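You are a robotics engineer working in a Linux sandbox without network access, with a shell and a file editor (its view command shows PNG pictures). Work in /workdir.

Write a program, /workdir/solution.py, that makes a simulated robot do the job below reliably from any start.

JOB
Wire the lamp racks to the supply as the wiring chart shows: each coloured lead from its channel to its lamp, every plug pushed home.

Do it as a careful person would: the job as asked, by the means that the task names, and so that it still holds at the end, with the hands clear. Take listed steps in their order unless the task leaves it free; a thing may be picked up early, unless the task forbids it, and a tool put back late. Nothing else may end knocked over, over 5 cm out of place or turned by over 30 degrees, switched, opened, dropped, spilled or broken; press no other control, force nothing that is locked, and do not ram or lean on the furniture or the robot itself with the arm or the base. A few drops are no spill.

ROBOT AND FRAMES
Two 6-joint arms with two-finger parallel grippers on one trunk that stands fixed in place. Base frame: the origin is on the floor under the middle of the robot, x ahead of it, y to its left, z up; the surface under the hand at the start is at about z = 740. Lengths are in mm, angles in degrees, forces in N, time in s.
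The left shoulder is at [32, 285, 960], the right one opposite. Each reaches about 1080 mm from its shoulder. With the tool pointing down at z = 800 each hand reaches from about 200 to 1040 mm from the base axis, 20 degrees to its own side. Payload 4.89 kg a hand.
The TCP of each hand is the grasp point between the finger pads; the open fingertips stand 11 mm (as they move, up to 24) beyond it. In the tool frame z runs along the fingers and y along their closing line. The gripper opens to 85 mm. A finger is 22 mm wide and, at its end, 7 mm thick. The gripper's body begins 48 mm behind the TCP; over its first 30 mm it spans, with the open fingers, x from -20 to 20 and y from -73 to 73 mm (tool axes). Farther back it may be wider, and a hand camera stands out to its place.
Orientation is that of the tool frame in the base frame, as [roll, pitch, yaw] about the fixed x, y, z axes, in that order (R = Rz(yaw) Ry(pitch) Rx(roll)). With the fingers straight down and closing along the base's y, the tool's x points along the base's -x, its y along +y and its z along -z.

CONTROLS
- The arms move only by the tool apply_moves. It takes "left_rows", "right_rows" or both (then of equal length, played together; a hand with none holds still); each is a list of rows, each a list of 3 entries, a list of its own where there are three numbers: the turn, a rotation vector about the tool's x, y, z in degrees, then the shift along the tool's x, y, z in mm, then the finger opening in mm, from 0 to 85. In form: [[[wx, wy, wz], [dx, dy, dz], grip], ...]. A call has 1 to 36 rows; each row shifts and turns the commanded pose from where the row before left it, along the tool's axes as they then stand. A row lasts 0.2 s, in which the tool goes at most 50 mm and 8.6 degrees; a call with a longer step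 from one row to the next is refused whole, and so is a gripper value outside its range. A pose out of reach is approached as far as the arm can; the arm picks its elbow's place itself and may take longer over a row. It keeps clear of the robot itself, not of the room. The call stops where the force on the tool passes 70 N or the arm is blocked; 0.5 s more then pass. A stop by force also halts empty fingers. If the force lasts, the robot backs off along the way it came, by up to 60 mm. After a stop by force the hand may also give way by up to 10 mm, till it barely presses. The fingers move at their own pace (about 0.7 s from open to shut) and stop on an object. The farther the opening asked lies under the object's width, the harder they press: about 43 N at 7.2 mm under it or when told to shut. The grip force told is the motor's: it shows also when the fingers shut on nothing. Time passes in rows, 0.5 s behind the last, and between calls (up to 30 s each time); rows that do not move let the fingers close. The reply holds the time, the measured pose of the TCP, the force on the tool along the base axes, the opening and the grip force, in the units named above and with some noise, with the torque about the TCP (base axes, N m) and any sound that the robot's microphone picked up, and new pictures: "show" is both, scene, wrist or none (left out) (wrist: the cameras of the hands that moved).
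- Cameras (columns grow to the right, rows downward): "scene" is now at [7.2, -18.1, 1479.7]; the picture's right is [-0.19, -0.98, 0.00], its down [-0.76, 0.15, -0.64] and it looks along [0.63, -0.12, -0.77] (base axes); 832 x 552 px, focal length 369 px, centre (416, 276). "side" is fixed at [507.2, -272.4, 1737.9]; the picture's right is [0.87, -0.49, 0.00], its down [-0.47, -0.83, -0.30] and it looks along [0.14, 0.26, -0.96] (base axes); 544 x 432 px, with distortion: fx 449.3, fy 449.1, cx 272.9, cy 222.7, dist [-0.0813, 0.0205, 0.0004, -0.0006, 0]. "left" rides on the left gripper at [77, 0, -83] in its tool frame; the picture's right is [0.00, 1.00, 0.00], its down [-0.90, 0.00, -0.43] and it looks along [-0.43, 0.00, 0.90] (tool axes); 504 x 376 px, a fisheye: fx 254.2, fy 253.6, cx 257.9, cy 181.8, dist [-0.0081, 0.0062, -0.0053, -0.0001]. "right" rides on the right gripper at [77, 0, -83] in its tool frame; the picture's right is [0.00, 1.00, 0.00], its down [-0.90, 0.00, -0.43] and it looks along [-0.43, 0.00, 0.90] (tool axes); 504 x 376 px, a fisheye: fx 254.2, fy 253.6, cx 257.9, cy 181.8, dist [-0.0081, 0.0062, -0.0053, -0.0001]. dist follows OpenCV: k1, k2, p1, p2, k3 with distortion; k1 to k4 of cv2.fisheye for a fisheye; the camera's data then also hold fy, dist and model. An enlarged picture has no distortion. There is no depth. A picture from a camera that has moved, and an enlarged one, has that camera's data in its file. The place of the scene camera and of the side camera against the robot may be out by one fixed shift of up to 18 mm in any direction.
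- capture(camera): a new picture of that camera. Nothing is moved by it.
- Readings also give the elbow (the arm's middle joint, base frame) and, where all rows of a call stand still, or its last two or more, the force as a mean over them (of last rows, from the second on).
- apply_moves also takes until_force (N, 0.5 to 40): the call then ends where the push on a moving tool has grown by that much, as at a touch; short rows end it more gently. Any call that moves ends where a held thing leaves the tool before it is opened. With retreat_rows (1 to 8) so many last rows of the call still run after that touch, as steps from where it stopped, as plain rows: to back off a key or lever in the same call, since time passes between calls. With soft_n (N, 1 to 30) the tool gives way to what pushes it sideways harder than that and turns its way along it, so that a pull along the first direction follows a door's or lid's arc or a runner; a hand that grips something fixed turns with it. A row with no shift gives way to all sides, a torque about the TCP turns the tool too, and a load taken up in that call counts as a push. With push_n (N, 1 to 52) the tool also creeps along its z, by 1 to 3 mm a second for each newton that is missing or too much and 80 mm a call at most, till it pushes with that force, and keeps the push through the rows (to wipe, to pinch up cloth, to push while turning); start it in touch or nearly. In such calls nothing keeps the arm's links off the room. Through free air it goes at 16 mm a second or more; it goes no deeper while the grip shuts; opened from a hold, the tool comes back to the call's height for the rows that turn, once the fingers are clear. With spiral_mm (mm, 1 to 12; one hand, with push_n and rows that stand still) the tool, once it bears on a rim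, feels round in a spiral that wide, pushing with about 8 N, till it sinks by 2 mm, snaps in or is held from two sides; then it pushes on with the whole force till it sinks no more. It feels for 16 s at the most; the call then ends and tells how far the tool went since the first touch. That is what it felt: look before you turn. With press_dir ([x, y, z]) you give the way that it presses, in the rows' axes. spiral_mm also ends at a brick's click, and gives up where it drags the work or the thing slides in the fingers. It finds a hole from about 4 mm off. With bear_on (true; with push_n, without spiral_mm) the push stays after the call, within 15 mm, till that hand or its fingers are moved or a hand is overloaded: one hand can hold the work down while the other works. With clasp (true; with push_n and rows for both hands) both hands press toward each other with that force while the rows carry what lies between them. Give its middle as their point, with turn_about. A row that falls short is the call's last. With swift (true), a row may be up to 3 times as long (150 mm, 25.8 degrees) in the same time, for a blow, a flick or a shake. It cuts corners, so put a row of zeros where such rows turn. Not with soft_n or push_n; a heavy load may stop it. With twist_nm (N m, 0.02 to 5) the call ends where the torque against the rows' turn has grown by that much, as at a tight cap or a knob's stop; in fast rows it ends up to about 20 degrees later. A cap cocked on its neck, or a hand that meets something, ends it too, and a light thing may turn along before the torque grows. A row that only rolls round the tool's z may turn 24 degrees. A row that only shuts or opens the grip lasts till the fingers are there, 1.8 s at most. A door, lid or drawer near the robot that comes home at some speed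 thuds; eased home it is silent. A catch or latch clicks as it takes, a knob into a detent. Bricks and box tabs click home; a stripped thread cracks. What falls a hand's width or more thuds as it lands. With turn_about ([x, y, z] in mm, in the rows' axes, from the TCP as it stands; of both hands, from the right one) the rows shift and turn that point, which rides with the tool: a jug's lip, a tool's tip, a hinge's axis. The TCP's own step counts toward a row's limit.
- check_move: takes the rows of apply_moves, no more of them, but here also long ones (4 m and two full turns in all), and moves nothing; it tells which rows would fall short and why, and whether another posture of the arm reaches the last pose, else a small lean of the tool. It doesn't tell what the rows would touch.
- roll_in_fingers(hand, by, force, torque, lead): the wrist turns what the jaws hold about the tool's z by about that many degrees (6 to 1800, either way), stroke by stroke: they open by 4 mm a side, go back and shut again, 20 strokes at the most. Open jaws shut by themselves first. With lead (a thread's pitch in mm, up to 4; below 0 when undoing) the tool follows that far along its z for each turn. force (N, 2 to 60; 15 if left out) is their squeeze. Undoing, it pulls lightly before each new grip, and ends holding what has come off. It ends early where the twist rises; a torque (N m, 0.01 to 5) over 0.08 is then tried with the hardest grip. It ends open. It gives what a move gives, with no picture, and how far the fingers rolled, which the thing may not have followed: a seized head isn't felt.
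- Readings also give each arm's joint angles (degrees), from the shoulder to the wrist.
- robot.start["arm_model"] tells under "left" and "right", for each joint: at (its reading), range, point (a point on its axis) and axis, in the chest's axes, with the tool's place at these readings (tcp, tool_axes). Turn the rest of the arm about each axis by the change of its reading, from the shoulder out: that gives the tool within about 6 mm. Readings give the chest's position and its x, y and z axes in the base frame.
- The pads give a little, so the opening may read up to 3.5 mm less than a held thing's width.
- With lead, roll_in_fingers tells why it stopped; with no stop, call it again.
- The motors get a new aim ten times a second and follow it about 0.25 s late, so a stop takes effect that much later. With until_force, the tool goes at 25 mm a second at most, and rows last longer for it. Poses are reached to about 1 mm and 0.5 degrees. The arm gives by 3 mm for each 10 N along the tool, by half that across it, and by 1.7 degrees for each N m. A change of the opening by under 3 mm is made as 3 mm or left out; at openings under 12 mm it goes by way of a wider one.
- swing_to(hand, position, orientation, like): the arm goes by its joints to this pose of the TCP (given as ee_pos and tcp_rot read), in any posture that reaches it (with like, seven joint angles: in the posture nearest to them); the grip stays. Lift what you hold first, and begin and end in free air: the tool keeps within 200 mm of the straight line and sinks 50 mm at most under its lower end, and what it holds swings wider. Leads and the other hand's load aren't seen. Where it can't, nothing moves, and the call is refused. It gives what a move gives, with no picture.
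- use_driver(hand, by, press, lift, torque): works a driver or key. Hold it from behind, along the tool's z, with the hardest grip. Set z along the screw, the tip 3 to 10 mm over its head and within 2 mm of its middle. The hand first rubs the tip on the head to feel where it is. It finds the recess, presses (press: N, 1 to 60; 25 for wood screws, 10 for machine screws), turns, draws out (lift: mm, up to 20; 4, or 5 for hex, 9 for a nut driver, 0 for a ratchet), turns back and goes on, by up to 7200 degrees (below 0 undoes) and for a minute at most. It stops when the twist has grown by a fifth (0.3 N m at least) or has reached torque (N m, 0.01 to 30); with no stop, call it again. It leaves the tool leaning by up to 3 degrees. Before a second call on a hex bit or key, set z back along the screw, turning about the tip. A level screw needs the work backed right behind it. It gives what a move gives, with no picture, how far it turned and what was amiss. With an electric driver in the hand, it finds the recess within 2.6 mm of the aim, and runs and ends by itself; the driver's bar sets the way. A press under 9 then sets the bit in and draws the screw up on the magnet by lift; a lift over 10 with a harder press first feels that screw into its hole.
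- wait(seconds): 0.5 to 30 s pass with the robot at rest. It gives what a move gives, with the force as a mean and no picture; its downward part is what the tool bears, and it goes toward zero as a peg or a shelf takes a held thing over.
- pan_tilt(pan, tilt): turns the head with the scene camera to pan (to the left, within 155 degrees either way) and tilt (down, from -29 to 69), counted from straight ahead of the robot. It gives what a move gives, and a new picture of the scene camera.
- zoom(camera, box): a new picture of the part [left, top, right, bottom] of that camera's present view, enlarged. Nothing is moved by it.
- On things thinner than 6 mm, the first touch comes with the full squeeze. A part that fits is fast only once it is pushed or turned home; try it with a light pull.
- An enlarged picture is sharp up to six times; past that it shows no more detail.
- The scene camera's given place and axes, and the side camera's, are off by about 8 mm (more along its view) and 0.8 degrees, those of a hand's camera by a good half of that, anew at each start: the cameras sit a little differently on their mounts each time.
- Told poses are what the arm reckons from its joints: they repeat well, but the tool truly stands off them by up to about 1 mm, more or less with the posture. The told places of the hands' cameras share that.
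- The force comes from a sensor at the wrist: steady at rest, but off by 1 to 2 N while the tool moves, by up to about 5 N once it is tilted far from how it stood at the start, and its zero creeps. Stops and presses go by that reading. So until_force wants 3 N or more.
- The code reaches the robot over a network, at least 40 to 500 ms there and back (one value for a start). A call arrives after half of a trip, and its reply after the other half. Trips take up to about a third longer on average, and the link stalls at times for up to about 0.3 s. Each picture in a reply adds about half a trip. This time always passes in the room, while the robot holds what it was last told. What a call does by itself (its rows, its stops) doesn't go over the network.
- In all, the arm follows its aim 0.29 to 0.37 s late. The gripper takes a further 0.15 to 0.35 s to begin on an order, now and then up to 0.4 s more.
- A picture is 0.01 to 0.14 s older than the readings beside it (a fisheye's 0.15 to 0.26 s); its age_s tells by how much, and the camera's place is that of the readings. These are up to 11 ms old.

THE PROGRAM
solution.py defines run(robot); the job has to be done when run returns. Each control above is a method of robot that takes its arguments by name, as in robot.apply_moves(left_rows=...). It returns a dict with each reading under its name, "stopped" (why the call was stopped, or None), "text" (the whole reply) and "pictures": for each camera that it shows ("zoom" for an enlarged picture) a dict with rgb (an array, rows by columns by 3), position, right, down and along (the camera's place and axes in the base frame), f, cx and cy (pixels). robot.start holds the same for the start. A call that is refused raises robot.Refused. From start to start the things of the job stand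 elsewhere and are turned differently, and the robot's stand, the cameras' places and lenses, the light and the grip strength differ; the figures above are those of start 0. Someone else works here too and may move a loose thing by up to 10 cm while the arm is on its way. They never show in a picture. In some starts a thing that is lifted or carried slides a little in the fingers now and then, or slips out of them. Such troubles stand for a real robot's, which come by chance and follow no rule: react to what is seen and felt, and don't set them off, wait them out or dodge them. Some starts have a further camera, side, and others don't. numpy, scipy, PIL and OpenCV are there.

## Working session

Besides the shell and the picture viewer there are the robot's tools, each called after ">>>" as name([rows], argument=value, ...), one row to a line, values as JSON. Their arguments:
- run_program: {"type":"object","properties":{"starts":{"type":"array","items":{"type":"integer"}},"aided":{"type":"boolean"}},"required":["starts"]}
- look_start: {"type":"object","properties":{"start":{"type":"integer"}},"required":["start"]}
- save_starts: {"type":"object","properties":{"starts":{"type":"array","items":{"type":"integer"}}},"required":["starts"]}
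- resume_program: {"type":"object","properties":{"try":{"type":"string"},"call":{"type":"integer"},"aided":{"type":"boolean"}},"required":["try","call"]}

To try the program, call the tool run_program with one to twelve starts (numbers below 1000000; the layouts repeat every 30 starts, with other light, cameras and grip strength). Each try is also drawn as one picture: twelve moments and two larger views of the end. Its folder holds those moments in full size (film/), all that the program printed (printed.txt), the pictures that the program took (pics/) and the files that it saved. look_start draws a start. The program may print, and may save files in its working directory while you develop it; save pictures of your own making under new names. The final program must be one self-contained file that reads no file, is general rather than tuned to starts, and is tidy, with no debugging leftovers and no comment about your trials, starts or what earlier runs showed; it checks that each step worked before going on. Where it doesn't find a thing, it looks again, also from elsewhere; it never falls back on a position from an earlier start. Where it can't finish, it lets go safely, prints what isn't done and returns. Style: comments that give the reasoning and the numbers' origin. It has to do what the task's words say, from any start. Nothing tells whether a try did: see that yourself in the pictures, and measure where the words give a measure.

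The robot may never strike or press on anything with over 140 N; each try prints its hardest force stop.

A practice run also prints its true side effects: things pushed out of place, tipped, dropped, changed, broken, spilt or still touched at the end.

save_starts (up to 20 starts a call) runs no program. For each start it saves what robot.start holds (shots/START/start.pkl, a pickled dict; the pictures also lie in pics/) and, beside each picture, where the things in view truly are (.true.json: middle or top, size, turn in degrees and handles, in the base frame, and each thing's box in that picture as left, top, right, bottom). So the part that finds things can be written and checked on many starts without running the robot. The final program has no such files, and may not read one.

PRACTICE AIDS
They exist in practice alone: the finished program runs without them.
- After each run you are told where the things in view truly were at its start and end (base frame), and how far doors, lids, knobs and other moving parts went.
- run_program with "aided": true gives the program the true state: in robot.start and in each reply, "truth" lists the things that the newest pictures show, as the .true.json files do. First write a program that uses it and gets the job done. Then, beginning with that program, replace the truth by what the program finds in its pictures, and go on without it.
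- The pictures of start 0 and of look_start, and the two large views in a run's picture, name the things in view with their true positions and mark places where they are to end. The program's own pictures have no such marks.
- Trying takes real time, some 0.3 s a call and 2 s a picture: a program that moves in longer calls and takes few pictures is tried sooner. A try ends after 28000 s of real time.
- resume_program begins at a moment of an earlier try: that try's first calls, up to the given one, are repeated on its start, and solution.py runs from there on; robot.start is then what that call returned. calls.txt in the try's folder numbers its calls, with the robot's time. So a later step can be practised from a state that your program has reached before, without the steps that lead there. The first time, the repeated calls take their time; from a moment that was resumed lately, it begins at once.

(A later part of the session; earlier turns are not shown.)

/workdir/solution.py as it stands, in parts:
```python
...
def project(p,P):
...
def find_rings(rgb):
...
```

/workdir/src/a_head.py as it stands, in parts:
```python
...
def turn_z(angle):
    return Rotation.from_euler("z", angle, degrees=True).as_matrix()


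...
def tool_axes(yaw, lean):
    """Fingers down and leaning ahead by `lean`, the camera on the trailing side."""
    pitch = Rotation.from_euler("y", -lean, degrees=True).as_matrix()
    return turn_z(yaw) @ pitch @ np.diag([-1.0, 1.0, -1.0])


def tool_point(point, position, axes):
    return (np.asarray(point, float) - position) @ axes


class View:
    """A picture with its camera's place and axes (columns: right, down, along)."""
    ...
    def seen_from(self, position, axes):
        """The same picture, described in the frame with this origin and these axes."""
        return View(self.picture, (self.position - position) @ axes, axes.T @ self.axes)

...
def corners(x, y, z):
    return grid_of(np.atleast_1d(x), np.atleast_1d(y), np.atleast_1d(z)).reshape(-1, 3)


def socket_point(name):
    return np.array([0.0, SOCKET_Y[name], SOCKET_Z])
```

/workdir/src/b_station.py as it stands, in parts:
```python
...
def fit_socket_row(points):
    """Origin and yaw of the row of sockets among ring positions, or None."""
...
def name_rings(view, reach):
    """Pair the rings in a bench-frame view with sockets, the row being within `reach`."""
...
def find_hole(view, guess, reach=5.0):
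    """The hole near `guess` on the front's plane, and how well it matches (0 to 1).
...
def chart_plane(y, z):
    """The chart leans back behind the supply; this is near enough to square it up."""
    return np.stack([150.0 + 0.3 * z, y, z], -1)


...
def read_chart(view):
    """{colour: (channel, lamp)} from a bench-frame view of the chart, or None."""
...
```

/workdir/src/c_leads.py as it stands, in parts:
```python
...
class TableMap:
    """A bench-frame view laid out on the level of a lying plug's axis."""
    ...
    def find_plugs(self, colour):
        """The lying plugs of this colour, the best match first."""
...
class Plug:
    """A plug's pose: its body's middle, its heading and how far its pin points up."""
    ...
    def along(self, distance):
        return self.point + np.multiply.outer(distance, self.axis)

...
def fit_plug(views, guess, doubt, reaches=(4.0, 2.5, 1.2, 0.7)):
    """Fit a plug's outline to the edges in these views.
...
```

```bash
cd /workdir && cat > src/d_hand.py <<'E'
# ------------------------------------------------------------------ the hands

FINGER_TIP = 23.5          # beyond the TCP, with the fingers nearly shut
FINGER_HALF, FINGER_THICK = 11.0, 7.5
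LEAN = 12.0                # keeps the knuckles 5 mm off the front when a plug is home
CRUISE_Z = 140.0           # TCP height at which the fingertips clear the boxes
STILL = [[0.0, 0.0, 0.0], [0.0, 0.0, 0.0]]


def tip_drop(lean):
    """How far the fingertips' lowest corner lies under the TCP."""
    lean = np.radians(lean)
    return FINGER_TIP * np.cos(lean) + FINGER_HALF * abs(np.sin(lean))


def gripper_points(opening):
    """Points on the gripper's edges in the tool frame, from its pictures and data."""
    half = opening / 2
    levels = ((FINGER_TIP, 11, half + FINGER_THICK), (12, 11, half + 14), (0, 11, half + 14),
              (-12, 19.5, half + 15), (-22, 19.5, half + 32), (-35, 20, half + 44),
              (-48, 20, 73), (-65, 25, 73), (-80, 40, 73))
    return np.concatenate([corners([-x, 0, x], np.linspace(-y, y, 13), z) for z, x, y in levels])


class Hand:
    """One arm with its camera. Poses are in the bench frame as this arm reckons it."""

    def __init__(self, robot, name):
        self.robot, self.name = robot, name
        self.side = 1 if name == "left" else -1
        self.origin, self.frame = np.zeros(3), np.eye(3)
        self.reply = robot.start
        self.aim = self.told()                 # the commanded pose, in the base frame
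        self.order = 85.0                      # the commanded opening
        self.camera = View(robot.start["pictures"][name]).seen_from(*self.aim)

    def told(self):
        turn = Rotation.from_euler("xyz", self.reply[self.name + "_tcp_rot"], degrees=True)
        return np.array(self.reply[self.name + "_ee_pos"], float), turn.as_matrix()

    def in_bench(self, position, axes):
        return (position - self.origin) @ self.frame, self.frame.T @ axes

    def pose(self):
        return self.in_bench(*self.told())

    def force(self):
        return np.array(self.reply[self.name + "_force"]) @ self.frame

    def opening(self):
        return self.reply[self.name + "_opening"]

    def heard(self, sound):
        return any("heard" in line and sound in line for line in self.reply["text"].splitlines())

    def rows_to(self, position, axes, step):
        """Even rows from the commanded pose to this one (base frame)."""
        start, start_axes = self.aim
        turn = Rotation.from_matrix(start_axes.T @ axes).as_rotvec(degrees=True)
        count = int(np.clip(np.ceil(np.linalg.norm(position - start) / step), 1, 33))
        count = max(count, int(np.ceil(np.linalg.norm(turn) / 8)))
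        rows = []
        for i in range(count):
            now = start_axes @ Rotation.from_rotvec(turn * i / count, degrees=True).as_matrix()
            rows.append([(turn / count).tolist(), ((position - start) @ now / count).tolist(),
                         self.order])
        return rows

    def move(self, position=None, axes=None, opening=None, step=45.0, rest=0, **options):
        """Go straight to a pose and rest there for some rows; False if it was stopped."""
        aim = self.in_bench(*self.aim)
        position = self.origin + self.frame @ (aim[0] if position is None else position)
        axes = self.frame @ (aim[1] if axes is None else axes)
        if opening is not None:
            self.order = float(opening)
        rows = self.rows_to(position, axes, step) + [STILL + [self.order]] * rest
        self.reply = self.robot.apply_moves(**{self.name + "_rows": rows}, **options)
        # A stop, a yielding push or the end of the arm's reach leaves the aim where the tool is.
        told = self.told()
        astray = np.linalg.norm(told[0] - position) > 2 + 0.4 * np.linalg.norm(self.force())
        self.aim = told if self.reply["stopped"] or astray or "push_n" in options else (position, axes)
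        dev_move(self, position, astray, options)  # dev
        return not self.reply["stopped"]

    def shift(self, by, **options):
        return self.move(self.in_bench(*self.aim)[0] + by, **options)

    def set_opening(self, opening):
        self.move(opening=opening, rest=2)
        return self.opening()

    def park(self):
        """Out to the side, where it is clear of the other arm and of the head camera's view."""
        position, axes = self.in_bench(np.array([430.0, 520.0 * self.side, 1020.0]), tool_axes(0, 0))
        self.move(position, axes, step=50)

    def look(self, points):
        """An enlarged view of these points. The hand must have rested: pictures lag."""
        position, axes = self.pose()
        eye = position + axes @ self.camera.position, axes @ self.camera.axes
        box = View(self.camera.picture, *eye).box(points)
        view = View(self.robot.zoom(camera=self.name, box=box)["pictures"]["zoom"], *eye)
        dev_view(self, view)  # dev
        return view

    def hides(self, points):
        """Which of these points lie behind the fingers, as the hand's camera sees them."""
        sight = tool_point(points, *self.pose()) - self.camera.position
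        tip = np.array([FINGER_HALF + 4, 0, FINGER_TIP + 4]) - self.camera.position
        past_tips = sight[..., 0] / sight[..., 2] < tip[0] / tip[2]
        return past_tips & (np.abs(sight[..., 1] / sight[..., 2]) > (self.opening() / 2 - 6) / tip[2])

    def calibrate(self):
        """Fit the bench frame and the camera's true mount to rings seen from several sides."""
        sightings = []
        # Tilts and turns part the mount's error from the bench's. The later poses
        # are only used if the first four did not show enough.
        poses = [(-70, 150, 140, 0, 20), (-70, 190, 125, -35, 15), (-70, 70, 125, 35, 15),
                 (-110, 170, 260, 0, -10), (-90, 60, 170, 0, 10), (-90, 240, 170, 0, 10)]
        for number, (x, y, z, yaw, lean) in enumerate(poses, 1):
            self.move([x, y * self.side, z], tool_axes(yaw * self.side, lean), 85, rest=2)
            view = self.look(corners([-25, 25], (y + np.array([-1, 1]) * 0.8 * z) * self.side,
                                     SOCKET_Z))
            rings = name_rings(view, 28 if not sightings else 12)
            if len(rings) >= 2:
                sightings.append((self.told(), view, rings))
                miss = self.adjust(sightings)
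                if number >= 4 and len(sightings) >= 3 and miss < 0.5:
                    return True
        return False

    def adjust(self, sightings):
        """Bundle adjustment; returns the rings' typical miss in mm."""
        mount = View(self.robot.start["pictures"][self.name]).seen_from(
            *Hand(self.robot, self.name).aim)
        yaw = np.degrees(np.arctan2(self.frame[1, 0], self.frame[0, 0]))

        def camera(p):
            return View(mount.picture, mount.position + p[:3],
                        Rotation.from_rotvec(p[3:6], degrees=True).as_matrix() @ mount.axes)

        def misses(p):
            eye, all_misses = camera(p), []
            for (position, axes), view, rings in sightings:
                seen = View(view.picture, position + axes @ eye.position, axes @ eye.axes)
                points = p[6:9] + np.array([socket_point(n) for n in rings]) @ turn_z(p[9]).T
                scale = ((points - seen.position) @ seen.axes[:, 2]) / seen.focal[0]
                all_misses.append((seen.project(points) - list(rings.values())) * scale[:, None])
            return np.concatenate(all_misses).ravel()

        def weighted(p):
            # Rings are good to 0.3 mm; the mount's doubts are those given with the robot.
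            return np.r_[misses(p) / 0.3, p[:3] / [3, 3, 5], p[3:6] / 0.5, (p[8] - TABLE_Z) / 0.5]

        p = least_squares(weighted, np.r_[np.zeros(6), self.origin, yaw], loss="soft_l1").x
        self.camera, self.origin, self.frame = camera(p), p[6:9], turn_z(p[9])
        dev("adjust", self.name, [len(s[2]) for s in sightings], p, np.sqrt(np.mean(misses(p) ** 2)))  # dev
        return float(np.median(np.abs(misses(p))))


E
cat > src/z_dev.py <<'E'
import pickle
np.set_printoptions(precision=1, suppress=True, linewidth=200)
DEV = {"calls": 0, "views": [], "time": 0.0, "tag": "", "truth": None}
def dev(*a):
    print(f"[{DEV['calls']}|{DEV['time']:.0f}s]", *[round(float(x), 2) if isinstance(x, (float, np.floating)) else x for x in a])
def dev_move(hand, position, astray, options):
    r = hand.reply
    extra = [l for l in r["text"].split("\n") if not l.startswith(("left", "right", "time", "chest", "head pan"))]
    if options or astray or extra or r["stopped"]:
        dev("   move", hand.name[0], hand.pose()[0], "aim", (position - hand.origin) @ hand.frame, "F", hand.force(), "op", hand.opening(), "ASTRAY" if astray else "", options, (r["stopped"] or "")[:70], [e[:150] for e in extra if not e.startswith("stopped")])
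def dev_view(hand, view):
    DEV["views"].append(dict(call=DEV["calls"], hand=hand.name, position=view.position, axes=view.axes, pose=hand.pose(), opening=hand.opening(), origin=hand.origin, frame=hand.frame, cam=(hand.camera.position, hand.camera.axes), truth=DEV["truth"], meta={k: v for k, v in view.picture.items() if k != "rgb"}))
def dev_tag(tag, **k):
    DEV["views"][-1].update(tag=tag, **{a: (vars(b) if isinstance(b, Plug) else b) for a, b in k.items()})
class DevRobot:
    def __init__(s, robot):
        s.r = robot; s.start = robot.start; s.Refused = robot.Refused
    def __getattr__(s, n):
        f = getattr(s.r, n)
        def g(**k):
            DEV["calls"] += 1
            r = f(**k)
            DEV["time"] = r.get("time", DEV["time"]); DEV["truth"] = r.get("truth", DEV["truth"])
            return r
        return g
_run = run
def run(robot):
    try:
        _run(DevRobot(robot))
    finally:
        pickle.dump(DEV["views"], open("views.pkl", "wb"))
E
cat > build.py <<'E'
import sys,glob,re
final=len(sys.argv)>1 and sys.argv[1]=='final'
s=''.join(open(f).read() for f in sorted(glob.glob('src/[a-y]_*.py')))
if final: s=''.join(l for l in s.splitlines(True) if not l.rstrip().endswith('# dev')).rstrip()+'\n'
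else:
    if len(sys.argv)>1: s+='\n'+open(sys.argv[1]).read()+'\n'
    s+='\n'+open('src/z_dev.py').read()
compile(s,'solution.py','exec')
open('solution.py','w').write(s); print(len(s.splitlines()),'lines')
E
cat > src/e_job.py <<'E'
# -------------------------------------------------------------------- the job

GRIP_BEHIND = 4.0          # the pads' middle behind the body's middle
GRIP_OPENING = 20.0


class Job:
    def __init__(self, robot):
        self.robot = robot
        self.hands = [Hand(robot, "left"), Hand(robot, "right")]
        self.chart = {}
        self.plugged = {}                      # socket: colour

    # ---- finding the bench

    def enlarge(self, scene, points):
        return View(self.robot.zoom(camera="scene", box=scene.box(points))["pictures"]["zoom"])

    def find_bench(self):
        """Find the row of sockets with the head camera and read the chart over it."""
        for hand in self.hands:
            hand.park()
        for pan, tilt, spread in ((0, 44, 0), (0, 38, 120), (-15, 44, 60), (15, 44, 60)):
            scene = View(self.robot.pan_tilt(pan=pan, tilt=tilt)["pictures"]["scene"])
            level = TABLE_Z + SOCKET_Z
            points = np.zeros((0, 3))
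            for half in ((-480 - spread, 60), (-60, 480 + spread)):
                area = corners([600 - spread, 980 + spread], half, level) @ turn_z(pan).T
                view = self.enlarge(scene, area)
                points = np.vstack([points, view.hit(find_rings(view), 2, level)])
            row = fit_socket_row(points)
            if row is None:
                continue
            middle, yaw, scale = row
            seen_at = np.r_[middle, TABLE_Z], turn_z(yaw)
            area = chart_plane(*np.meshgrid([-230.0, 230.0], [40.0, 400.0]))
            view = self.enlarge(scene, seen_at[0] + area.reshape(-1, 3) @ seen_at[1].T)
            self.chart = read_chart(view.seen_from(*seen_at))
            if self.chart:
                # The row's known length corrects the camera's error in height.
                eye = scene.position[:2]
                for hand in self.hands:
                    hand.origin = np.r_[eye + (middle - eye) / scale, TABLE_Z]
                    hand.frame = turn_z(yaw)
                return True
        return False

    # ---- choosing a plug

    def open_sockets(self, colour):
        """This lead's sockets that are still empty, from left to right."""
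        return sorted((s for s in self.chart[colour] if s not in self.plugged),
                      key=lambda s: -SOCKET_Y[s])

    def colours_of(self, hand):
        return [c for c, (_, lamp) in self.chart.items()
                if SOCKET_Y[lamp] * hand.side > 0 and self.open_sockets(c)]

    def survey(self, hand):
        middle = 170.0 * hand.side
        hand.move([-110, middle, 260], tool_axes(0, -10), 85, rest=2)
        across = (middle - 290, middle + 290)
        view = hand.look(corners([-310, 10], [middle - 250, middle + 250], 0))
        dev_tag("over")  # dev
        return TableMap(view, (25 - TABLE_DEPTH, 0), across, 1.0, hand.hides)

    def gripper_clear(self, position, axes, opening):
        """Whether the gripper can come straight down to this pose past boxes and plugs."""
        x, y, z = (position + gripper_points(opening) @ axes.T).T
        if np.any((x > -3) & (np.abs(y) < BOX_END + 3) & (z < BOX_TOP)):
            return False
        return not any(np.any((x > 2 * BOOT_END) & (np.abs(y - SOCKET_Y[s]) < BODY_R + 4)
                              & (z < SOCKET_Z + BODY_R + 3)) for s in self.plugged)

    def grip_pose(self, point, yaw, lean):
        """The pose at which the fingertips touch the table with `point` between the pads."""
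        axes = tool_axes(yaw, lean)
        depth = (tip_drop(lean) - point[2]) / np.cos(np.radians(lean))
        return point - depth * axes[:, 2], axes

    def clutter(self, table, plug):
        """How much of other things lies where the fingers come down, in square mm."""
        beside = np.r_[np.arange(8.5, GRIP_OPENING / 2 + FINGER_THICK + 1)]
        local = corners(np.arange(-FINGER_HALF - 1, FINGER_HALF + 1.1) - GRIP_BEHIND,
                        np.r_[-beside, beside], 0)
        over = corners(np.arange(-BODY_HALF, PIN_TIP), np.arange(-4, 5), 0)
        foreign = sum(table.shares[c] for c in COLOURS if c not in (plug.colour, "black", "white"))
        turn = turn_z(plug.yaw).T
        return float((table.at(table.taken, plug.point + local @ turn) > 0.6).sum()
                     + (table.at(foreign, plug.point + over @ turn) > 0.6).sum())

    def choose(self, hand, table):
        options = []
        for colour in self.colours_of(hand):
            sockets = self.open_sockets(colour)
            plugs = [p for p in table.find_plugs(colour) if p.score > 0.75][:len(sockets)]
            plugs.sort(key=lambda p: -p.point[1])
            if len(plugs) < len(sockets):
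                sockets = [min(sockets, key=lambda s: abs(SOCKET_Y[s] - p.point[1])) for p in plugs]
            for plug, socket in zip(plugs, sockets):
                pose = self.grip_pose(plug.along(-GRIP_BEHIND), plug.yaw, LEAN)
                clear = self.gripper_clear(*pose, GRIP_OPENING)
                clutter = self.clutter(table, plug)
                cost = (-max(p.point[0] for p in plugs) + 0.2 * abs(SOCKET_Y[socket] - plug.point[1])
                        - 300 * (len(self.open_sockets(colour)) == 1)
                        + 1000 * (clutter > 25) + 3000 * (not clear))
                dev("  option", colour, socket, plug.point[:2], round(plug.yaw), plug.score, "clutter", clutter, clear, round(cost))  # dev
                options.append((cost, hand, plug, socket))
        return options

    # ---- one plug

    def examine(self, hand, plug):
        """Look straight down on a plug from near by."""
        axes = tool_axes(plug.yaw, -10)
        position = plug.point - axes @ hand.camera.position
        hand.move(np.r_[position[:2], CRUISE_Z], axes, 85, rest=2)
        view = hand.look(plug.point + corners([-60, 60], [-60, 60], 0) @ turn_z(plug.yaw).T)
        x, y, _ = plug.point
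        table = TableMap(view, (x - 70, x + 70), (y - 70, y + 70), 0.5, hand.hides)
        found = [p for p in table.find_plugs(plug.colour)
                 if p.score > 0.75 and np.linalg.norm(p.point - plug.point) < 20]
        if not found:
            dev_tag("close", plug=plug)  # dev
            return table, None
        plug = fit_plug([view], found[0], (2, 2, 0.3, 4, 0.5), (1.5, 0.8))
        dev_tag("close", plug=plug)  # dev
        dev("close", plug.point, plug.yaw, plug.pitch, found[0].score, plug.score, "clutter", self.clutter(table, plug))  # dev
        return table, plug

    def touch_table(self, hand, position, axes):
        """Go down on a grip pose till the fingers touch; returns how much too high that was."""
        hand.move(position + 7 * UP, axes, step=5, until_force=6)
        if not hand.reply["stopped"]:
            hand.move(position - 4 * UP, axes, step=0.8, until_force=3)
        return hand.pose()[0][2] - position[2]

    def pick(self, hand, table, plug):
        position, axes = self.grip_pose(plug.along(-GRIP_BEHIND), plug.yaw, LEAN)
        hand.move(np.r_[position[:2], CRUISE_Z], axes, GRIP_OPENING)
        hand.move(position + 24 * UP, axes, step=25, rest=2)
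        view = hand.look(plug.point + corners([-30, 30], [-25, 25], 0) @ turn_z(plug.yaw).T)
        again = fit_plug([table.view, view], plug, (2, 2, 2, 3, 5), (2.0, 1.2, 0.7))
        dev_tag("hover", plug=again)  # dev
        dev("hover", again.point, again.yaw, again.pitch, again.score)  # dev
        high = self.touch_table(hand, position, axes)
        hand.move(position + (high + 0.7) * UP, axes)
        opening = hand.set_opening(0)
        dev("grip", high, opening, hand.pose()[0] - position, hand.force())  # dev
        held = Plug(plug.colour, tool_point(plug.point, *hand.pose()) * [1, 0, 1], 0, 0)
        self.see_held(hand, held, "gripped")  # dev
        return held if 11.5 < opening < 14 else None

    def see_held(self, hand, held, tag, more=np.zeros((0, 3))):
        position, axes = hand.pose()
        yaw = np.degrees(np.arctan2(-axes[0, 1], axes[1, 1]))
        guess = Plug(held.colour, position + axes @ held.point, yaw, held.pitch)
        view = hand.look(np.vstack([guess.point + corners([-30, 40], [-20, 20], 0) @ turn_z(yaw).T, more]))
        fit = fit_plug([view], guess, (2, 1, 1, 1, 3))
        dev_tag(tag, plug=fit, guess=guess)  # dev
        dev(tag, held.point, "->", tool_point(fit.point, position, axes), fit.yaw - yaw, fit.pitch, fit.score)  # dev
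        return view, fit

    def carry(self, hand, held, socket):
        position, axes = hand.pose()
        ahead = tool_axes(0, LEAN)
        before = socket_point(socket) - (PIN_TIP + 10) * AHEAD - ahead @ held.point
        high = before[2] + 35
        hand.move([min(position[0], -55), position[1], high], step=5, until_force=9)
        hand.move([-60, before[1], high], ahead, step=5, until_force=9)
        hand.move(before, ahead, step=5, until_force=9, rest=2)
        return hand.opening() > 11

    def insert(self, hand, held, socket):
        view, fit = self.see_held(hand, held, "before", corners(0, SOCKET_Y[socket], SOCKET_Z + 10))
        hole, match = find_hole(view, socket_point(socket))
        dev("hole", hole - socket_point(socket), match)  # dev
        position, axes = hand.pose()
        centre = position + axes @ held.point
        target = position + [-PIN_TIP - 3 - centre[0], hole[1] - fit.along(BODY_HALF)[1], SOCKET_Z - centre[2]]
        hand.move(target, step=3)
        hand.move(target + 24 * AHEAD, step=1.0, until_force=28)
        snapped = hand.heard("snap")
        dev("pushed", hand.pose()[0] + axes @ held.point - socket_point(socket), snapped, hand.force())  # dev
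        hand.move(rest=1)
        self.see_held(hand, held, "pushed")  # dev
        if np.linalg.norm(hand.force()) > 5:
            hand.shift(0.25 * hand.force() * [1, 0.4, 0.4], step=2)
        dev("eased", hand.pose()[0], hand.force())  # dev
        hand.set_opening(22)
        dev("opened", hand.pose()[0], hand.force())  # dev
        hand.shift([-6, 0, 30], step=10)
        hand.move(np.r_[hand.pose()[0][:2], CRUISE_Z])
        return snapped

    def work(self):
        if not self.find_bench():
            return
        for hand in self.hands:
            hand.calibrate()
            hand.park()
        for _ in range(16):
            options = []
            for hand in self.hands:
                if self.colours_of(hand):
                    options += self.choose(hand, self.survey(hand))
            if not options:
                break
            _, hand, plug, socket = min(options, key=lambda o: o[0])
            dev("=====", plug.colour, socket)  # dev
            for other in self.hands:
                if other is not hand:
                    other.park()
            table, plug = self.examine(hand, plug)
            if plug is None:
                continue
            held = self.pick(hand, table, plug)
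            if held and self.carry(hand, held, socket):
                if self.insert(hand, held, socket):
                    self.plugged[socket] = plug.colour
            else:
                hand.set_opening(22)
                hand.move(np.r_[hand.pose()[0][:2], CRUISE_Z])
            hand.move([-110, 170.0 * hand.side, 260], tool_axes(0, -10), 85)
        for hand in self.hands:
            hand.park()
        print("plugged", self.plugged)


def run(robot):
    Job(robot).work()
E
python3 build.py
```

```text
972 lines
```

>>> run_program(starts=[0], aided=true)

```text
start 0: the program ran to its end; ended at 781 s after 415 calls; force stops 3, the hardest at 81 N; side effects: none; picture: runs/010_start0/film.png
truly, at the start (base frame, mm): red lead middle [582.0, 110.0, 745.0]; red plug middle [700.0, 126.0, 746.0], turned -92.0 degrees; red plug middle [687.0, 71.0, 747.0], turned -100.0 degrees; yellow lead middle [532.0, 176.0, 743.0]; yellow plug middle [620.0, 251.0, 746.0], turned -64.0 degrees; yellow plug middle [645.0, 201.0, 746.0], turned -64.0 degrees; blue lead middle [624.0, 40.0, 743.0]; blue plug middle [733.0, 7.0, 746.0], turned -125.0 degrees; blue plug middle [707.0, -44.0, 746.0], turned -121.0 degrees; green lead middle [612.0, -257.0, 743.0]; green plug middle [717.0, -210.0, 746.0], turned -80.0 degrees; green plug middle [727.0, -266.0, 746.0], turned -80.0 degrees; white lead middle [533.0, -129.0, 743.0]; white plug middle [632.0, -71.0, 746.0], turned -74.0 degrees; white plug middle [648.0, -124.0, 746.0], turned -74.0 degrees; black lead middle [553.0, -338.0, 743.0]
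truly, at the end (base frame, mm): red lead middle [671.0, 122.0, 766.0]; red plug middle [766.0, 235.0, 788.0], turned -89.0 degrees; red plug middle [766.0, 40.0, 788.0], turned -90.0 degrees; yellow lead middle [675.0, 46.0, 774.0]; yellow plug middle [766.0, 125.0, 788.0], turned -90.0 degrees; yellow plug middle [766.0, -4.0, 788.0], turned -85.0 degrees; blue lead middle [673.0, 78.0, 767.0]; blue plug middle [766.0, 180.0, 788.0], turned -90.0 degrees; blue plug middle [766.0, -48.0, 788.0], turned -91.0 degrees; green lead middle [662.0, -176.0, 766.0]; green plug middle [766.0, -92.0, 788.0], turned -90.0 degrees; green plug middle [765.0, -264.0, 788.0], turned -93.0 degrees; white lead middle [642.0, -131.0, 755.0]; white plug middle [765.0, -136.0, 787.0], turned -91.0 degrees; white plug middle [734.0, -151.0, 747.0], turned -79.0 degrees; black lead middle [653.0, -260.0, 743.0]
.  260.] F [ 0.1  1.  -0.3] op 85.1  {}  ['stops so far: 3, the hardest at 81 N']
[399|756s]    move r [-109.5 -170.   260.3] aim [-110. -170.  260.] F [ 0.4  0.9 -0.3] op 85.1  {}  ['stops so far: 3, the hardest at 81 N']
[400|756s]   option white F [-45.  -79.8] 10 1.0 clutter 0.0 False 2790
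[400|756s] ===== white F
[401|758s]    move l [-353.8  590.4  279.7] aim [-352.6  589.4  279.8] F [-0.2 -0.8 -0.4] op 84.7  {}  ['stops so far: 3, the hardest at 81 N']
[402|760s]    move r [ 21.4 -67.7 139.8] aim [ 21.2 -68.1 140. ] F [0.3 0.8 0.2] op 85.1  {}  ['stops so far: 3, the hardest at 81 N']
[403|760s] close [-46.1 -80.1   6.5] 11.37 -0.03 1.0 1.0 clutter 40.0
[404|763s]    move r [-53.5 -81.9 140.5] aim [-54.  -81.6 140. ] F [0.4 0.1 0.2] op 20.4  {}  ['stops so far: 3, the hardest at 81 N']
[405|765s]    move r [-52.9 -80.3  59.1] aim [-54.  -81.6  49.3] F [-2.9  2.8 19.1] op 21.1 ASTRAY {}  ['stops so far: 3, the hardest at 81 N']
[406|765s] hover [-45.7 -81.8   6.2] 11.26 0.4 0.59
[407|767s]    move r [-52.9 -79.8  61.1] aim [-54.  -81.6  32.3] F [-3.9  1.  10.9] op 21.1 ASTRAY {'until_force': 6} stopped in row 3 (right hand): the force on the tool changed by as muc ['stops so far: 3, the hardest at 81 N']
[408|768s]    move r [-53.2 -82.3  62.4] aim [-54.  -81.6  61.8] F [-0.   1.6 10.8] op 20.7  {}  ['stops so far: 3, the hardest at 81 N']
[409|770s]    move r [-54.6 -77.3  62.5] aim [-54.  -81.6  61.8] F [-2.3 15.4 10.3] op 0.0  {}  ['stops so far: 3, the hardest at 81 N']
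[409|770s] grip 35.78 0.0 [-0.6  4.4 37.2] [-2.3 15.4 10.3]
[410|770s] gripped [ 3.5 -0.  56.4] -> [ 3.5 -5.6 56.6] -0.21 -0.39 0.92
[411|774s]    move r [-55.3 -74.9  64.9] aim [-54.  -81.6  61.8] F [ 0.  -0.6  0.1] op 21.8 ASTRAY {}  ['stops so far: 3, the hardest at 81 N']
[412|775s]    move r [-53.1 -80.7 132.1] aim [-55.3 -74.9 140. ] F [ 0.5  0.1 -0.5] op 21.8 ASTRAY {}  ['stops so far: 3, the hardest at 81 N']
[413|777s]    move r [-109.8 -170.   260.5] aim [-110. -170.  260.] F [-0.   1.1 -0.1] op 85.1  {}  ['stops so far: 3, the hardest at 81 N']
[414|778s]    move l [-353.6  590.4  279.6] aim [-352.6  589.4  279.8] F [-0.6 -1.3 -0.4] op 84.7  {}  ['stops so far: 3, the hardest at 81 N']
[415|781s]    move r [-348.2 -451.9  281. ] aim [-349.9 -450.9  280. ] F [ 0.5  0.8 -0.2] op 85.1  {}  ['stops so far: 3, the hardest at 81 N']
plugged {'3': 'blue', 'B': 'blue', 'D': 'green', '4': 'green', '1': 'red', 'A': 'red', 'E': 'black', 'C': 'yellow', '5': 'white', '2': 'yellow'}
```

```bash
cd /workdir && sed -i 's/"chest", "head pan"))\]/"chest", "head pan", "stops so far"))]/' src/z_dev.py; grep -v "{}  \['stops so far" runs/010_start0/printed.txt | sed "s/\['stops so far[^]]*\]//; s/stopped in row/st/; s/the force on the tool changed by as mu.*c //; s/'until_force': //" | cut -c1-190 | head -150
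```

```text
[8|12s] adjust left [5] [ -0.4  -0.   -3.9   0.   -0.1  -0.  782.3 -70.4 740.   -0. ] 0.02
[10|14s] adjust left [5, 3] [ -0.4   0.4  -5.    0.    0.2  -0.1 781.3 -69.8 740.    0.1] 0.05
[12|18s] adjust left [5, 3, 4] [ -1.4   0.4  -6.1   0.    0.6   0.3 779.7 -70.7 740.   -0.4] 0.1
[14|21s] adjust left [5, 3, 4, 4] [ -0.8  -0.4  -5.9  -0.    0.4   0.1 780.1 -70.9 740.2  -0.2] 0.12
[17|28s] adjust right [4] [ -0.4   0.   -4.6  -0.   -0.1   0.  790.4 -72.1 740.   -0.6] 0.02
[19|31s] adjust right [4, 3] [  7.4   1.7  -7.2  -0.2  -0.2  -0.1 781.6 -69.7 740.   -0.4] 0.07
[21|35s] adjust right [4, 3, 4] [  7.9   1.6  -6.8  -0.1  -0.3  -0.1 781.9 -69.8 740.   -0.5] 0.05
[23|38s] adjust right [4, 3, 4, 5] [  7.9  -0.2  -6.6  -0.3  -0.4  -0.5 781.  -70.  740.   -0.1] 0.07
[26|44s]   option red A [-80.  195.8] -2 0.99 clutter 0.0 True 102
[26|44s]   option red 1 [-93.8 140.8] -10 0.98 clutter 0.0 True 86
[26|44s]   option yellow C [-161.  320.] 26 0.97 clutter 4.0 True 160
[26|44s]   option yellow 2 [-135.5  270.2] 26 0.98 clutter 0.0 True 176
[26|44s]   option blue B [-48.5  78. ] -34 0.95 clutter 0.0 True 83
[26|44s]   option blue 3 [-73.2  26. ] -32 0.98 clutter 20.0 True 49
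[28|48s]   option green 4 [ -63.  -140.2] 10 0.98 clutter 0.0 True 76
[28|48s]   option green D [ -52.5 -195.2] 10 0.98 clutter 0.0 True 53
[28|48s]   option white 5 [-148.5    0. ] 16 0.99 clutter 23.0 True 146
[28|48s]   option white F [-132.5  -54. ] 16 0.99 clutter 2.0 True 183
[28|48s]   option black 6 [-111.2 -256.8] -8 1.0 clutter 0.0 True 141
[28|48s]   option black E [-119.  -311.5] -8 1.0 clutter 0.0 True 124
[28|48s] ===== blue 3
[31|55s] close [-73.1  25.8   6.5] -31.34 0.01 1.0 1.0 clutter 0.0
[34|60s] hover [-73.   26.    6.2] -31.26 0.29 1.0
[35|62s]    move l [-79.7  29.8  31.7] aim [-80.   30.   32.3] F [-0.8  1.3  0.8] op 20.4  {6}  []
[36|65s]    move l [-79.8  29.8  25.9] aim [-80.   30.   21.3] F [-1.   0.8  2.2] op 20.4 ASTRAY {3} st 9 (left hand): the force on the tool changed by as much []
[38|68s] grip 0.61 12.9 [ 0.1 -0.2  1.4] [-1.3  0.4  1. ]
[39|68s] gripped [-3.4  0.  21.4] -> [-3.2 -0.1 21.3] -0.17 -0.38 0.71
[40|73s]    move l [-80.3  29.8 102.9] aim [-79.8  29.7 102.9] F [-0.5  0.5 -0.5] op 12.9  {9}  []
[41|75s]    move l [-60.6  22.2 103.1] aim [-60.   22.  102.9] F [-0.7  1.  -0.4] op 12.9  {9}  []
[42|78s]    move l [-42.1  22.8  67.6] aim [-41.8  22.   67.9] F [-0.9  0.3  0.4] op 12.9  {9}  []
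[43|78s] before [-3.4  0.  21.4] -> [-3.2 -0.1 21.3] -0.22 -0.2 0.74
[43|78s] hole [ 0.   0.3 -0.6] 0.93
[45|86s]    move l [-20.8  22.3  68.3] aim [-10.9  22.4  67.9] F [-3.8  1.8  1. ] op 12.9 ASTRAY {28} st 24 (left hand): ['heard: snap']
[45|86s] pushed [-12.9   0.3   0.4] True [-3.8  1.8  1. ]
[47|87s] pushed [-3.4  0.  21.4] -> [-3.  -0.1 21.2] 0.0 -0.21 0.79
[47|87s] eased [-21.1  22.5  68.1] [-3.7  1.4  1.1]
[48|90s] opened [-21.1  22.5  68. ] [0.1 0.3 0.5]
[51|94s]    move l [-113.5  171.3  258.1] aim [-110.  170.  260.] F [0.9 0.  0.4] op 85.1 ASTRAY {}  []
[53|96s]   option red A [-79.8 196. ] -2 0.99 clutter 0.0 True 102
[53|96s]   option red 1 [-92.8 138. ] 0 0.98 clutter 0.0 True 85
[53|96s]   option yellow C [-160.8  320.5] 26 0.97 clutter 5.0 True 161
[53|96s]   option yellow 2 [-135.5  270.8] 26 0.98 clutter 0.0 True 176
[53|96s]   option blue B [-37.  78.] 0 0.98 clutter 0.0 True -229
[55|100s]   option green 4 [ -62.2 -140.2] 10 0.98 clutter 0.0 True 76
[55|100s]   option green D [ -52.5 -195.2] 10 0.98 clutter 0.0 True 53
[55|100s]   option white 5 [-148.    0.] 18 0.99 clutter 135.0 True 1145
[55|100s]   option white F [-131.5  -53.5] 16 0.99 clutter 0.0 True 182
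[55|100s]   option black 6 [-112.  -256.8] -8 1.0 clutter 0.0 True 141
[55|100s]   option black E [-119.8 -311.5] -10 0.99 clutter 0.0 True 124
[55|100s] ===== blue B
[58|106s] close [-37.6  77.6   6.5] -1.21 -0.0 1.0 1.0 clutter 0.0
[61|111s] hover [-37.6  77.4   6. ] -1.24 0.22 1.0
[62|113s]    move l [-45.   77.2  30.8] aim [-45.6  77.7  32.3] F [-0.5  0.7  0.2] op 19.6  {6}  []
[63|116s]    move l [-45.5  76.8  25.7] aim [-45.6  77.7  21.3] F [-1.1  0.3  1.2] op 19.6 ASTRAY {3} st 9 (left hand): the force on the tool changed by as much []
[65|119s] grip 0.41 12.9 [-0.2  0.4  1.5] [-1.1  1.   0.8]
[66|119s] gripped [-3.9 -0.  21.6] -> [-3.3 -0.1 21.4] -0.07 -0.89 0.71
[67|123s]    move l [-55.9  78.1 102.8] aim [-55.   78.1 103. ] F [ 0.3  1.5 -0.6] op 12.9  {9}  []
[68|131s]    move l [-60.9 249.3 102.5] aim [-60. 250. 103.] F [ 0.5  0.5 -0.5] op 12.9  {9}  []
[69|134s]    move l [-43.2 249.4  68. ] aim [-42.3 250.   68. ] F [-0.5  0.6  0.5] op 12.9  {9}  []
[70|134s] before [-3.9 -0.  21.6] -> [-3.4 -0.2 21.5] -0.26 -1.14 0.68
[70|134s] hole [ 0.   0.3 -1. ] 0.94
[72|142s]    move l [-22.1 250.4  68.4] aim [-11.2 250.4  68. ] F [-4.3  0.4  4.1] op 12.9 ASTRAY {28} st 23 (left hand): ['heard: snap']
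[72|142s] pushed [-13.8   0.5   0.4] True [-4.3  0.4  4.1]
[74|143s] pushed [-3.9 -0.  21.6] -> [-3.2 -0.1 21.4] -0.18 -0.3 0.76
[74|143s] eased [-22.2 250.4  68.2] [-3.8  0.9  2. ]
[75|146s] opened [-21.4 250.2  68.2] [-0.   0.8  0.5]
[78|150s]    move l [-113.1  170.6  258.6] aim [-110.  170.  260.] F [ 0.9  0.2 -1.1] op 85.1 ASTRAY {}  []
[80|152s]   option red A [-78.8 195.2] -2 0.98 clutter 0.0 True 101
[80|152s]   option red 1 [-93.  137.5] -2 0.99 clutter 0.0 True 84
[80|152s]   option yellow C [-160.2  320.5] 28 0.97 clutter 2.0 True 161
[80|152s]   option yellow 2 [-135.8  270.2] 26 0.98 clutter 0.0 True 177
[81|156s]    move r [-109.2 -167.9  259.8] aim [-110. -170.  260.] F [-0.1  0.6 -0.1] op 85.1 ASTRAY {}  []
[82|156s]   option green 4 [ -62.5 -139.8] 10 0.98 clutter 0.0 True 76
[82|156s]   option green D [ -52.8 -194.8] 10 0.98 clutter 0.0 True 53
[82|156s]   option white 5 [-148.5    0.8] 18 0.99 clutter 24.0 True 145
[82|156s]   option white F [-131.5  -53.2] 16 1.0 clutter 1.0 True 182
[82|156s]   option black 6 [-110.8 -256.5] -8 1.0 clutter 0.0 True 140
[82|156s]   option black E [-119.8 -311. ] -8 1.0 clutter 0.0 True 123
[82|156s] ===== green D
[85|162s] close [ -53.1 -194.9    6.5] 9.89 -0.0 1.0 1.0 clutter 0.0
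[87|168s]    move r [ -63.1 -196.8   48.4] aim [ -61.  -196.3   49.3] F [ 0.4 -0.4  0.2] op 20.0 ASTRAY {}  []
[88|168s] hover [ -53.1 -195.1    6.8] 9.65 -0.4 1.0
[89|170s]    move r [ -60.3 -196.9   32.6] aim [ -61.  -196.3   32.3] F [ 0.2 -0.3 -0.1] op 20.0  {6}  []
[90|173s]    move r [ -60.9 -196.9   25.9] aim [ -61.  -196.3   21.3] F [ 0.4 -0.4  0.9] op 20.0 ASTRAY {3} st 11 (right hand): the force on the tool changed by as mu []
[92|176s] grip 0.58 12.9 [0.1 0.2 1.7] [ 0.2 -0.5  0.1]
[93|176s] gripped [-3.3 -0.  21.7] -> [-3.2  0.3 21.6] 0.09 -0.57 0.76
[94|181s]    move r [ -61.2 -196.   103.7] aim [ -60.9 -196.1  103.2] F [ 0.3 -0.4 -0.5] op 12.9  {9}  []
[95|182s]    move r [ -60.3 -194.8  103.3] aim [ -60.  -195.   103.2] F [ 0.5 -0.3 -0.4] op 12.9  {9}  []
[96|185s]    move r [ -41.8 -194.4   67.9] aim [ -41.8 -195.    68.2] F [ 0.4 -0.2 -0.1] op 12.9  {9}  []
[97|185s] before [-3.3 -0.  21.7] -> [-3.3  0.3 21.7] 0.14 -0.46 0.76
[97|185s] hole [ 0.   0.3 -0.1] 0.94
[99|193s]    move r [ -21.3 -195.2   68.5] aim [ -10.9 -195.    68.2] F [-3.5 -0.7  2. ] op 12.9 ASTRAY {28} st 25 (right hand): the force on the tool changed by as mu ['heard: snap']
[99|193s] pushed [-13.4  -0.3   0.3] True [-3.5 -0.7  2. ]
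[101|195s] pushed [-3.3 -0.  21.7] -> [-3.1  0.4 21.7] -0.02 0.41 0.74
[101|195s] eased [ -21.6 -195.2   68.2] [-4.7 -0.5  1.6]
[102|198s] opened [ -21.6 -195.2   68.2] [ 0.3 -0.4 -0.3]
[105|202s]    move r [-112.7 -170.1  258. ] aim [-110. -170.  260.] F [0.5 0.7 0. ] op 85.1 ASTRAY {}  []
[107|206s]   option red A [-79.  195.8] -2 0.97 clutter 0.0 True 101
[107|206s]   option red 1 [-92.5 137.8] 0 0.99 clutter 0.0 True 85
[107|206s]   option yellow C [-160.5  320.2] 26 0.98 clutter 3.0 True 161
[107|206s]   option yellow 2 [-135.8  270.5] 28 0.98 clutter 0.0 True 177
[109|208s]   option green 4 [ -54.5 -133.2] 8 0.98 clutter 0.0 True -223
[109|208s]   option white 5 [-147.5    0.8] 18 0.99 clutter 19.0 True 147
[109|208s]   option white F [-133.5  -54. ] 16 0.99 clutter 3.0 True 184
[109|208s]   option black 6 [-112.2 -256.5] -8 1.0 clutter 0.0 True 142
[109|208s]   option black E [-119.5 -311.5] -10 1.0 clutter 0.0 True 125
[109|208s] ===== green 4
[112|214s] close [ -54.9 -132.8    6.5] 8.48 -0.01 1.0 1.0 clutter 0.0
[115|219s] hover [ -54.9 -133.1    6.6] 8.27 -0.61 1.0
[116|222s]    move r [ -63.  -132.8   31.5] aim [ -62.8 -134.    32.3] F [ 0.4 -0.4  0.1] op 19.6  {6}  []
[117|224s]    move r [ -63.9 -132.9   26.2] aim [ -62.8 -134.    21.3] F [-0.1 -0.1  0.2] op 19.6 ASTRAY {3} st 9 (right hand): []
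[119|227s] grip 0.88 12.9 [ 0.4 -0.   1.8] [0.1 0.1 0. ]
[120|227s] gripped [-3.   0.  21.7] -> [-2.7  0.4 21.6] -0.15 -0.42 0.71
[121|232s]    move r [ -62.8 -134.   103.8] aim [ -62.4 -134.   103.3] F [ 0.3 -0.3 -0.9] op 12.9  {9}  []
[122|238s]    move r [-59.7 -22.1 104. ] aim [-60.  -22.  103.3] F [ 0.3 -0.3 -0.4] op 12.9  {9}  []
[123|240s]    move r [-41.1 -21.8  68.9] aim [-41.5 -22.   68.3] F [ 0.1 -0.1 -0.2] op 12.9  {9}  []
[124|240s] before [-3.   0.  21.7] -> [-2.7  0.4 21.7] -0.12 -0.67 0.68
[124|240s] hole [ 0.   0.1 -0.8] 0.93
[126|248s]    move r [-21.6 -21.9  69. ] aim [-10.5 -22.   68.3] F [-4.6 -0.6  2.6] op 12.9 ASTRAY {28} st 23 (right hand): the force on the tool changed by as mu ['heard: snap']
[126|248s] pushed [-14.1   0.    0.6] True [-4.6 -0.6  2.6]
[128|249s] pushed [-3.   0.  21.7] -> [-2.7  0.3 21.6] -0.17 -0.54 0.74
[128|249s] eased [-21.8 -22.   68.8] [-4.7 -0.5  0.4]
[129|252s] opened [-21.9 -22.   68.7] [-0.3 -0.2  0.2]
[132|257s]    move r [-112.3 -172.3  257.5] aim [-110. -170.  260.] F [0.2 0.9 0.5] op 85.1 ASTRAY {}  []
[134|260s]   option red A [-79.5 196. ] 0 0.98 clutter 0.0 True 101
[134|260s]   option red 1 [-93.2 138. ] 0 0.98 clutter 0.0 True 85
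[134|260s]   option yellow C [-160.8  320.5] 26 0.98 clutter 10.0 True 161
[134|260s]   option yellow 2 [-135.5  270.8] 26 0.98 clutter 0.0 True 176
[136|263s]   option white 5 [-147.5    0.8] 18 1.0 clutter 23.0 True 146
[136|263s]   option white F [-132.5  -53.2] 18 0.8 clutter 100.0 True 1183
[136|263s]   option black 6 [-111.5 -256.5] -8 1.0 clutter 0.0 True 141
[136|263s]   option black E [-119.8 -311. ] -8 0.99 clutter 0.0 True 124
[136|263s] ===== red 1
[139|268s] close [-92.6 137.7   6.5] -0.9 -0.0 1.0 1.0 clutter 0.0
[142|273s] hover [-92.6 137.4   5.8] -1.09 0.28 1.0
[143|276s]    move l [-101.7  137.3   32.4] aim [-100.6  137.8   32.3] F [ 0.1  0.7 -0.1] op 20.4  {6}  []
[144|278s]    move l [-102.   137.    25.5] aim [-100.6  137.8   21.3] F [-0.8  0.7  0.9] op 20.4 ASTRAY {3} st 10 (left hand): []
[146|282s] grip 0.21 12.9 [0.5 0.4 1.3] [-0.5  0.5  0.7]
[147|282s] gripped [-3.1 -0.  21.2] -> [-2.6 -0.1 21.2] -0.11 0.14 0.74
[148|286s]    move l [-100.5  138.1  103.3] aim [-100.1  138.2  102.8] F [-0.7  0.3 -0.8] op 12.9  {9}  []
[149|289s]    move l [-60.4 109.2 103.6] aim [-60.  110.  102.8] F [-0.6  0.6 -0.5] op 12.9  {9}  []
[150|292s]    move l [-41.5 108.8  68.4] aim [-41.4 110.   67.8] F [0.1 0.5 0.8] op 12.9  {9}  []
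[151|292s] before [-3.1 -0.  21.2] -> [-2.6 -0.2 21.2] -0.14 -0.08 0.76
[151|292s] hole [ 0.   0.2 -0.8] 0.94
[153|300s]    move l [-20.9 110.4  68.3] aim [-10.4 110.4  67.8] F [-5.1  2.2  0.4] op 12.9 ASTRAY {28} st 25 (left hand): ['heard: snap']
[153|300s] pushed [-13.4   0.4   0.5] True [-5.1  2.2  0.4]
[155|302s] pushed [-3.1 -0.  21.2] -> [-2.5 -0.1 21.2] -0.06 -0.16 0.71
[156|303s] eased [-21.  110.4  68.1] [-2.4  3.1 -0.1]
[157|305s] opened [-21.9 109.5  68.2] [-0.7  0.7 -0.4]
[160|310s]    move l [-111.3  169.5  257.7] aim [-110.  170.  260.] F [ 0.  -0.4 -1.4] op 84.7 ASTRAY {}  []
```

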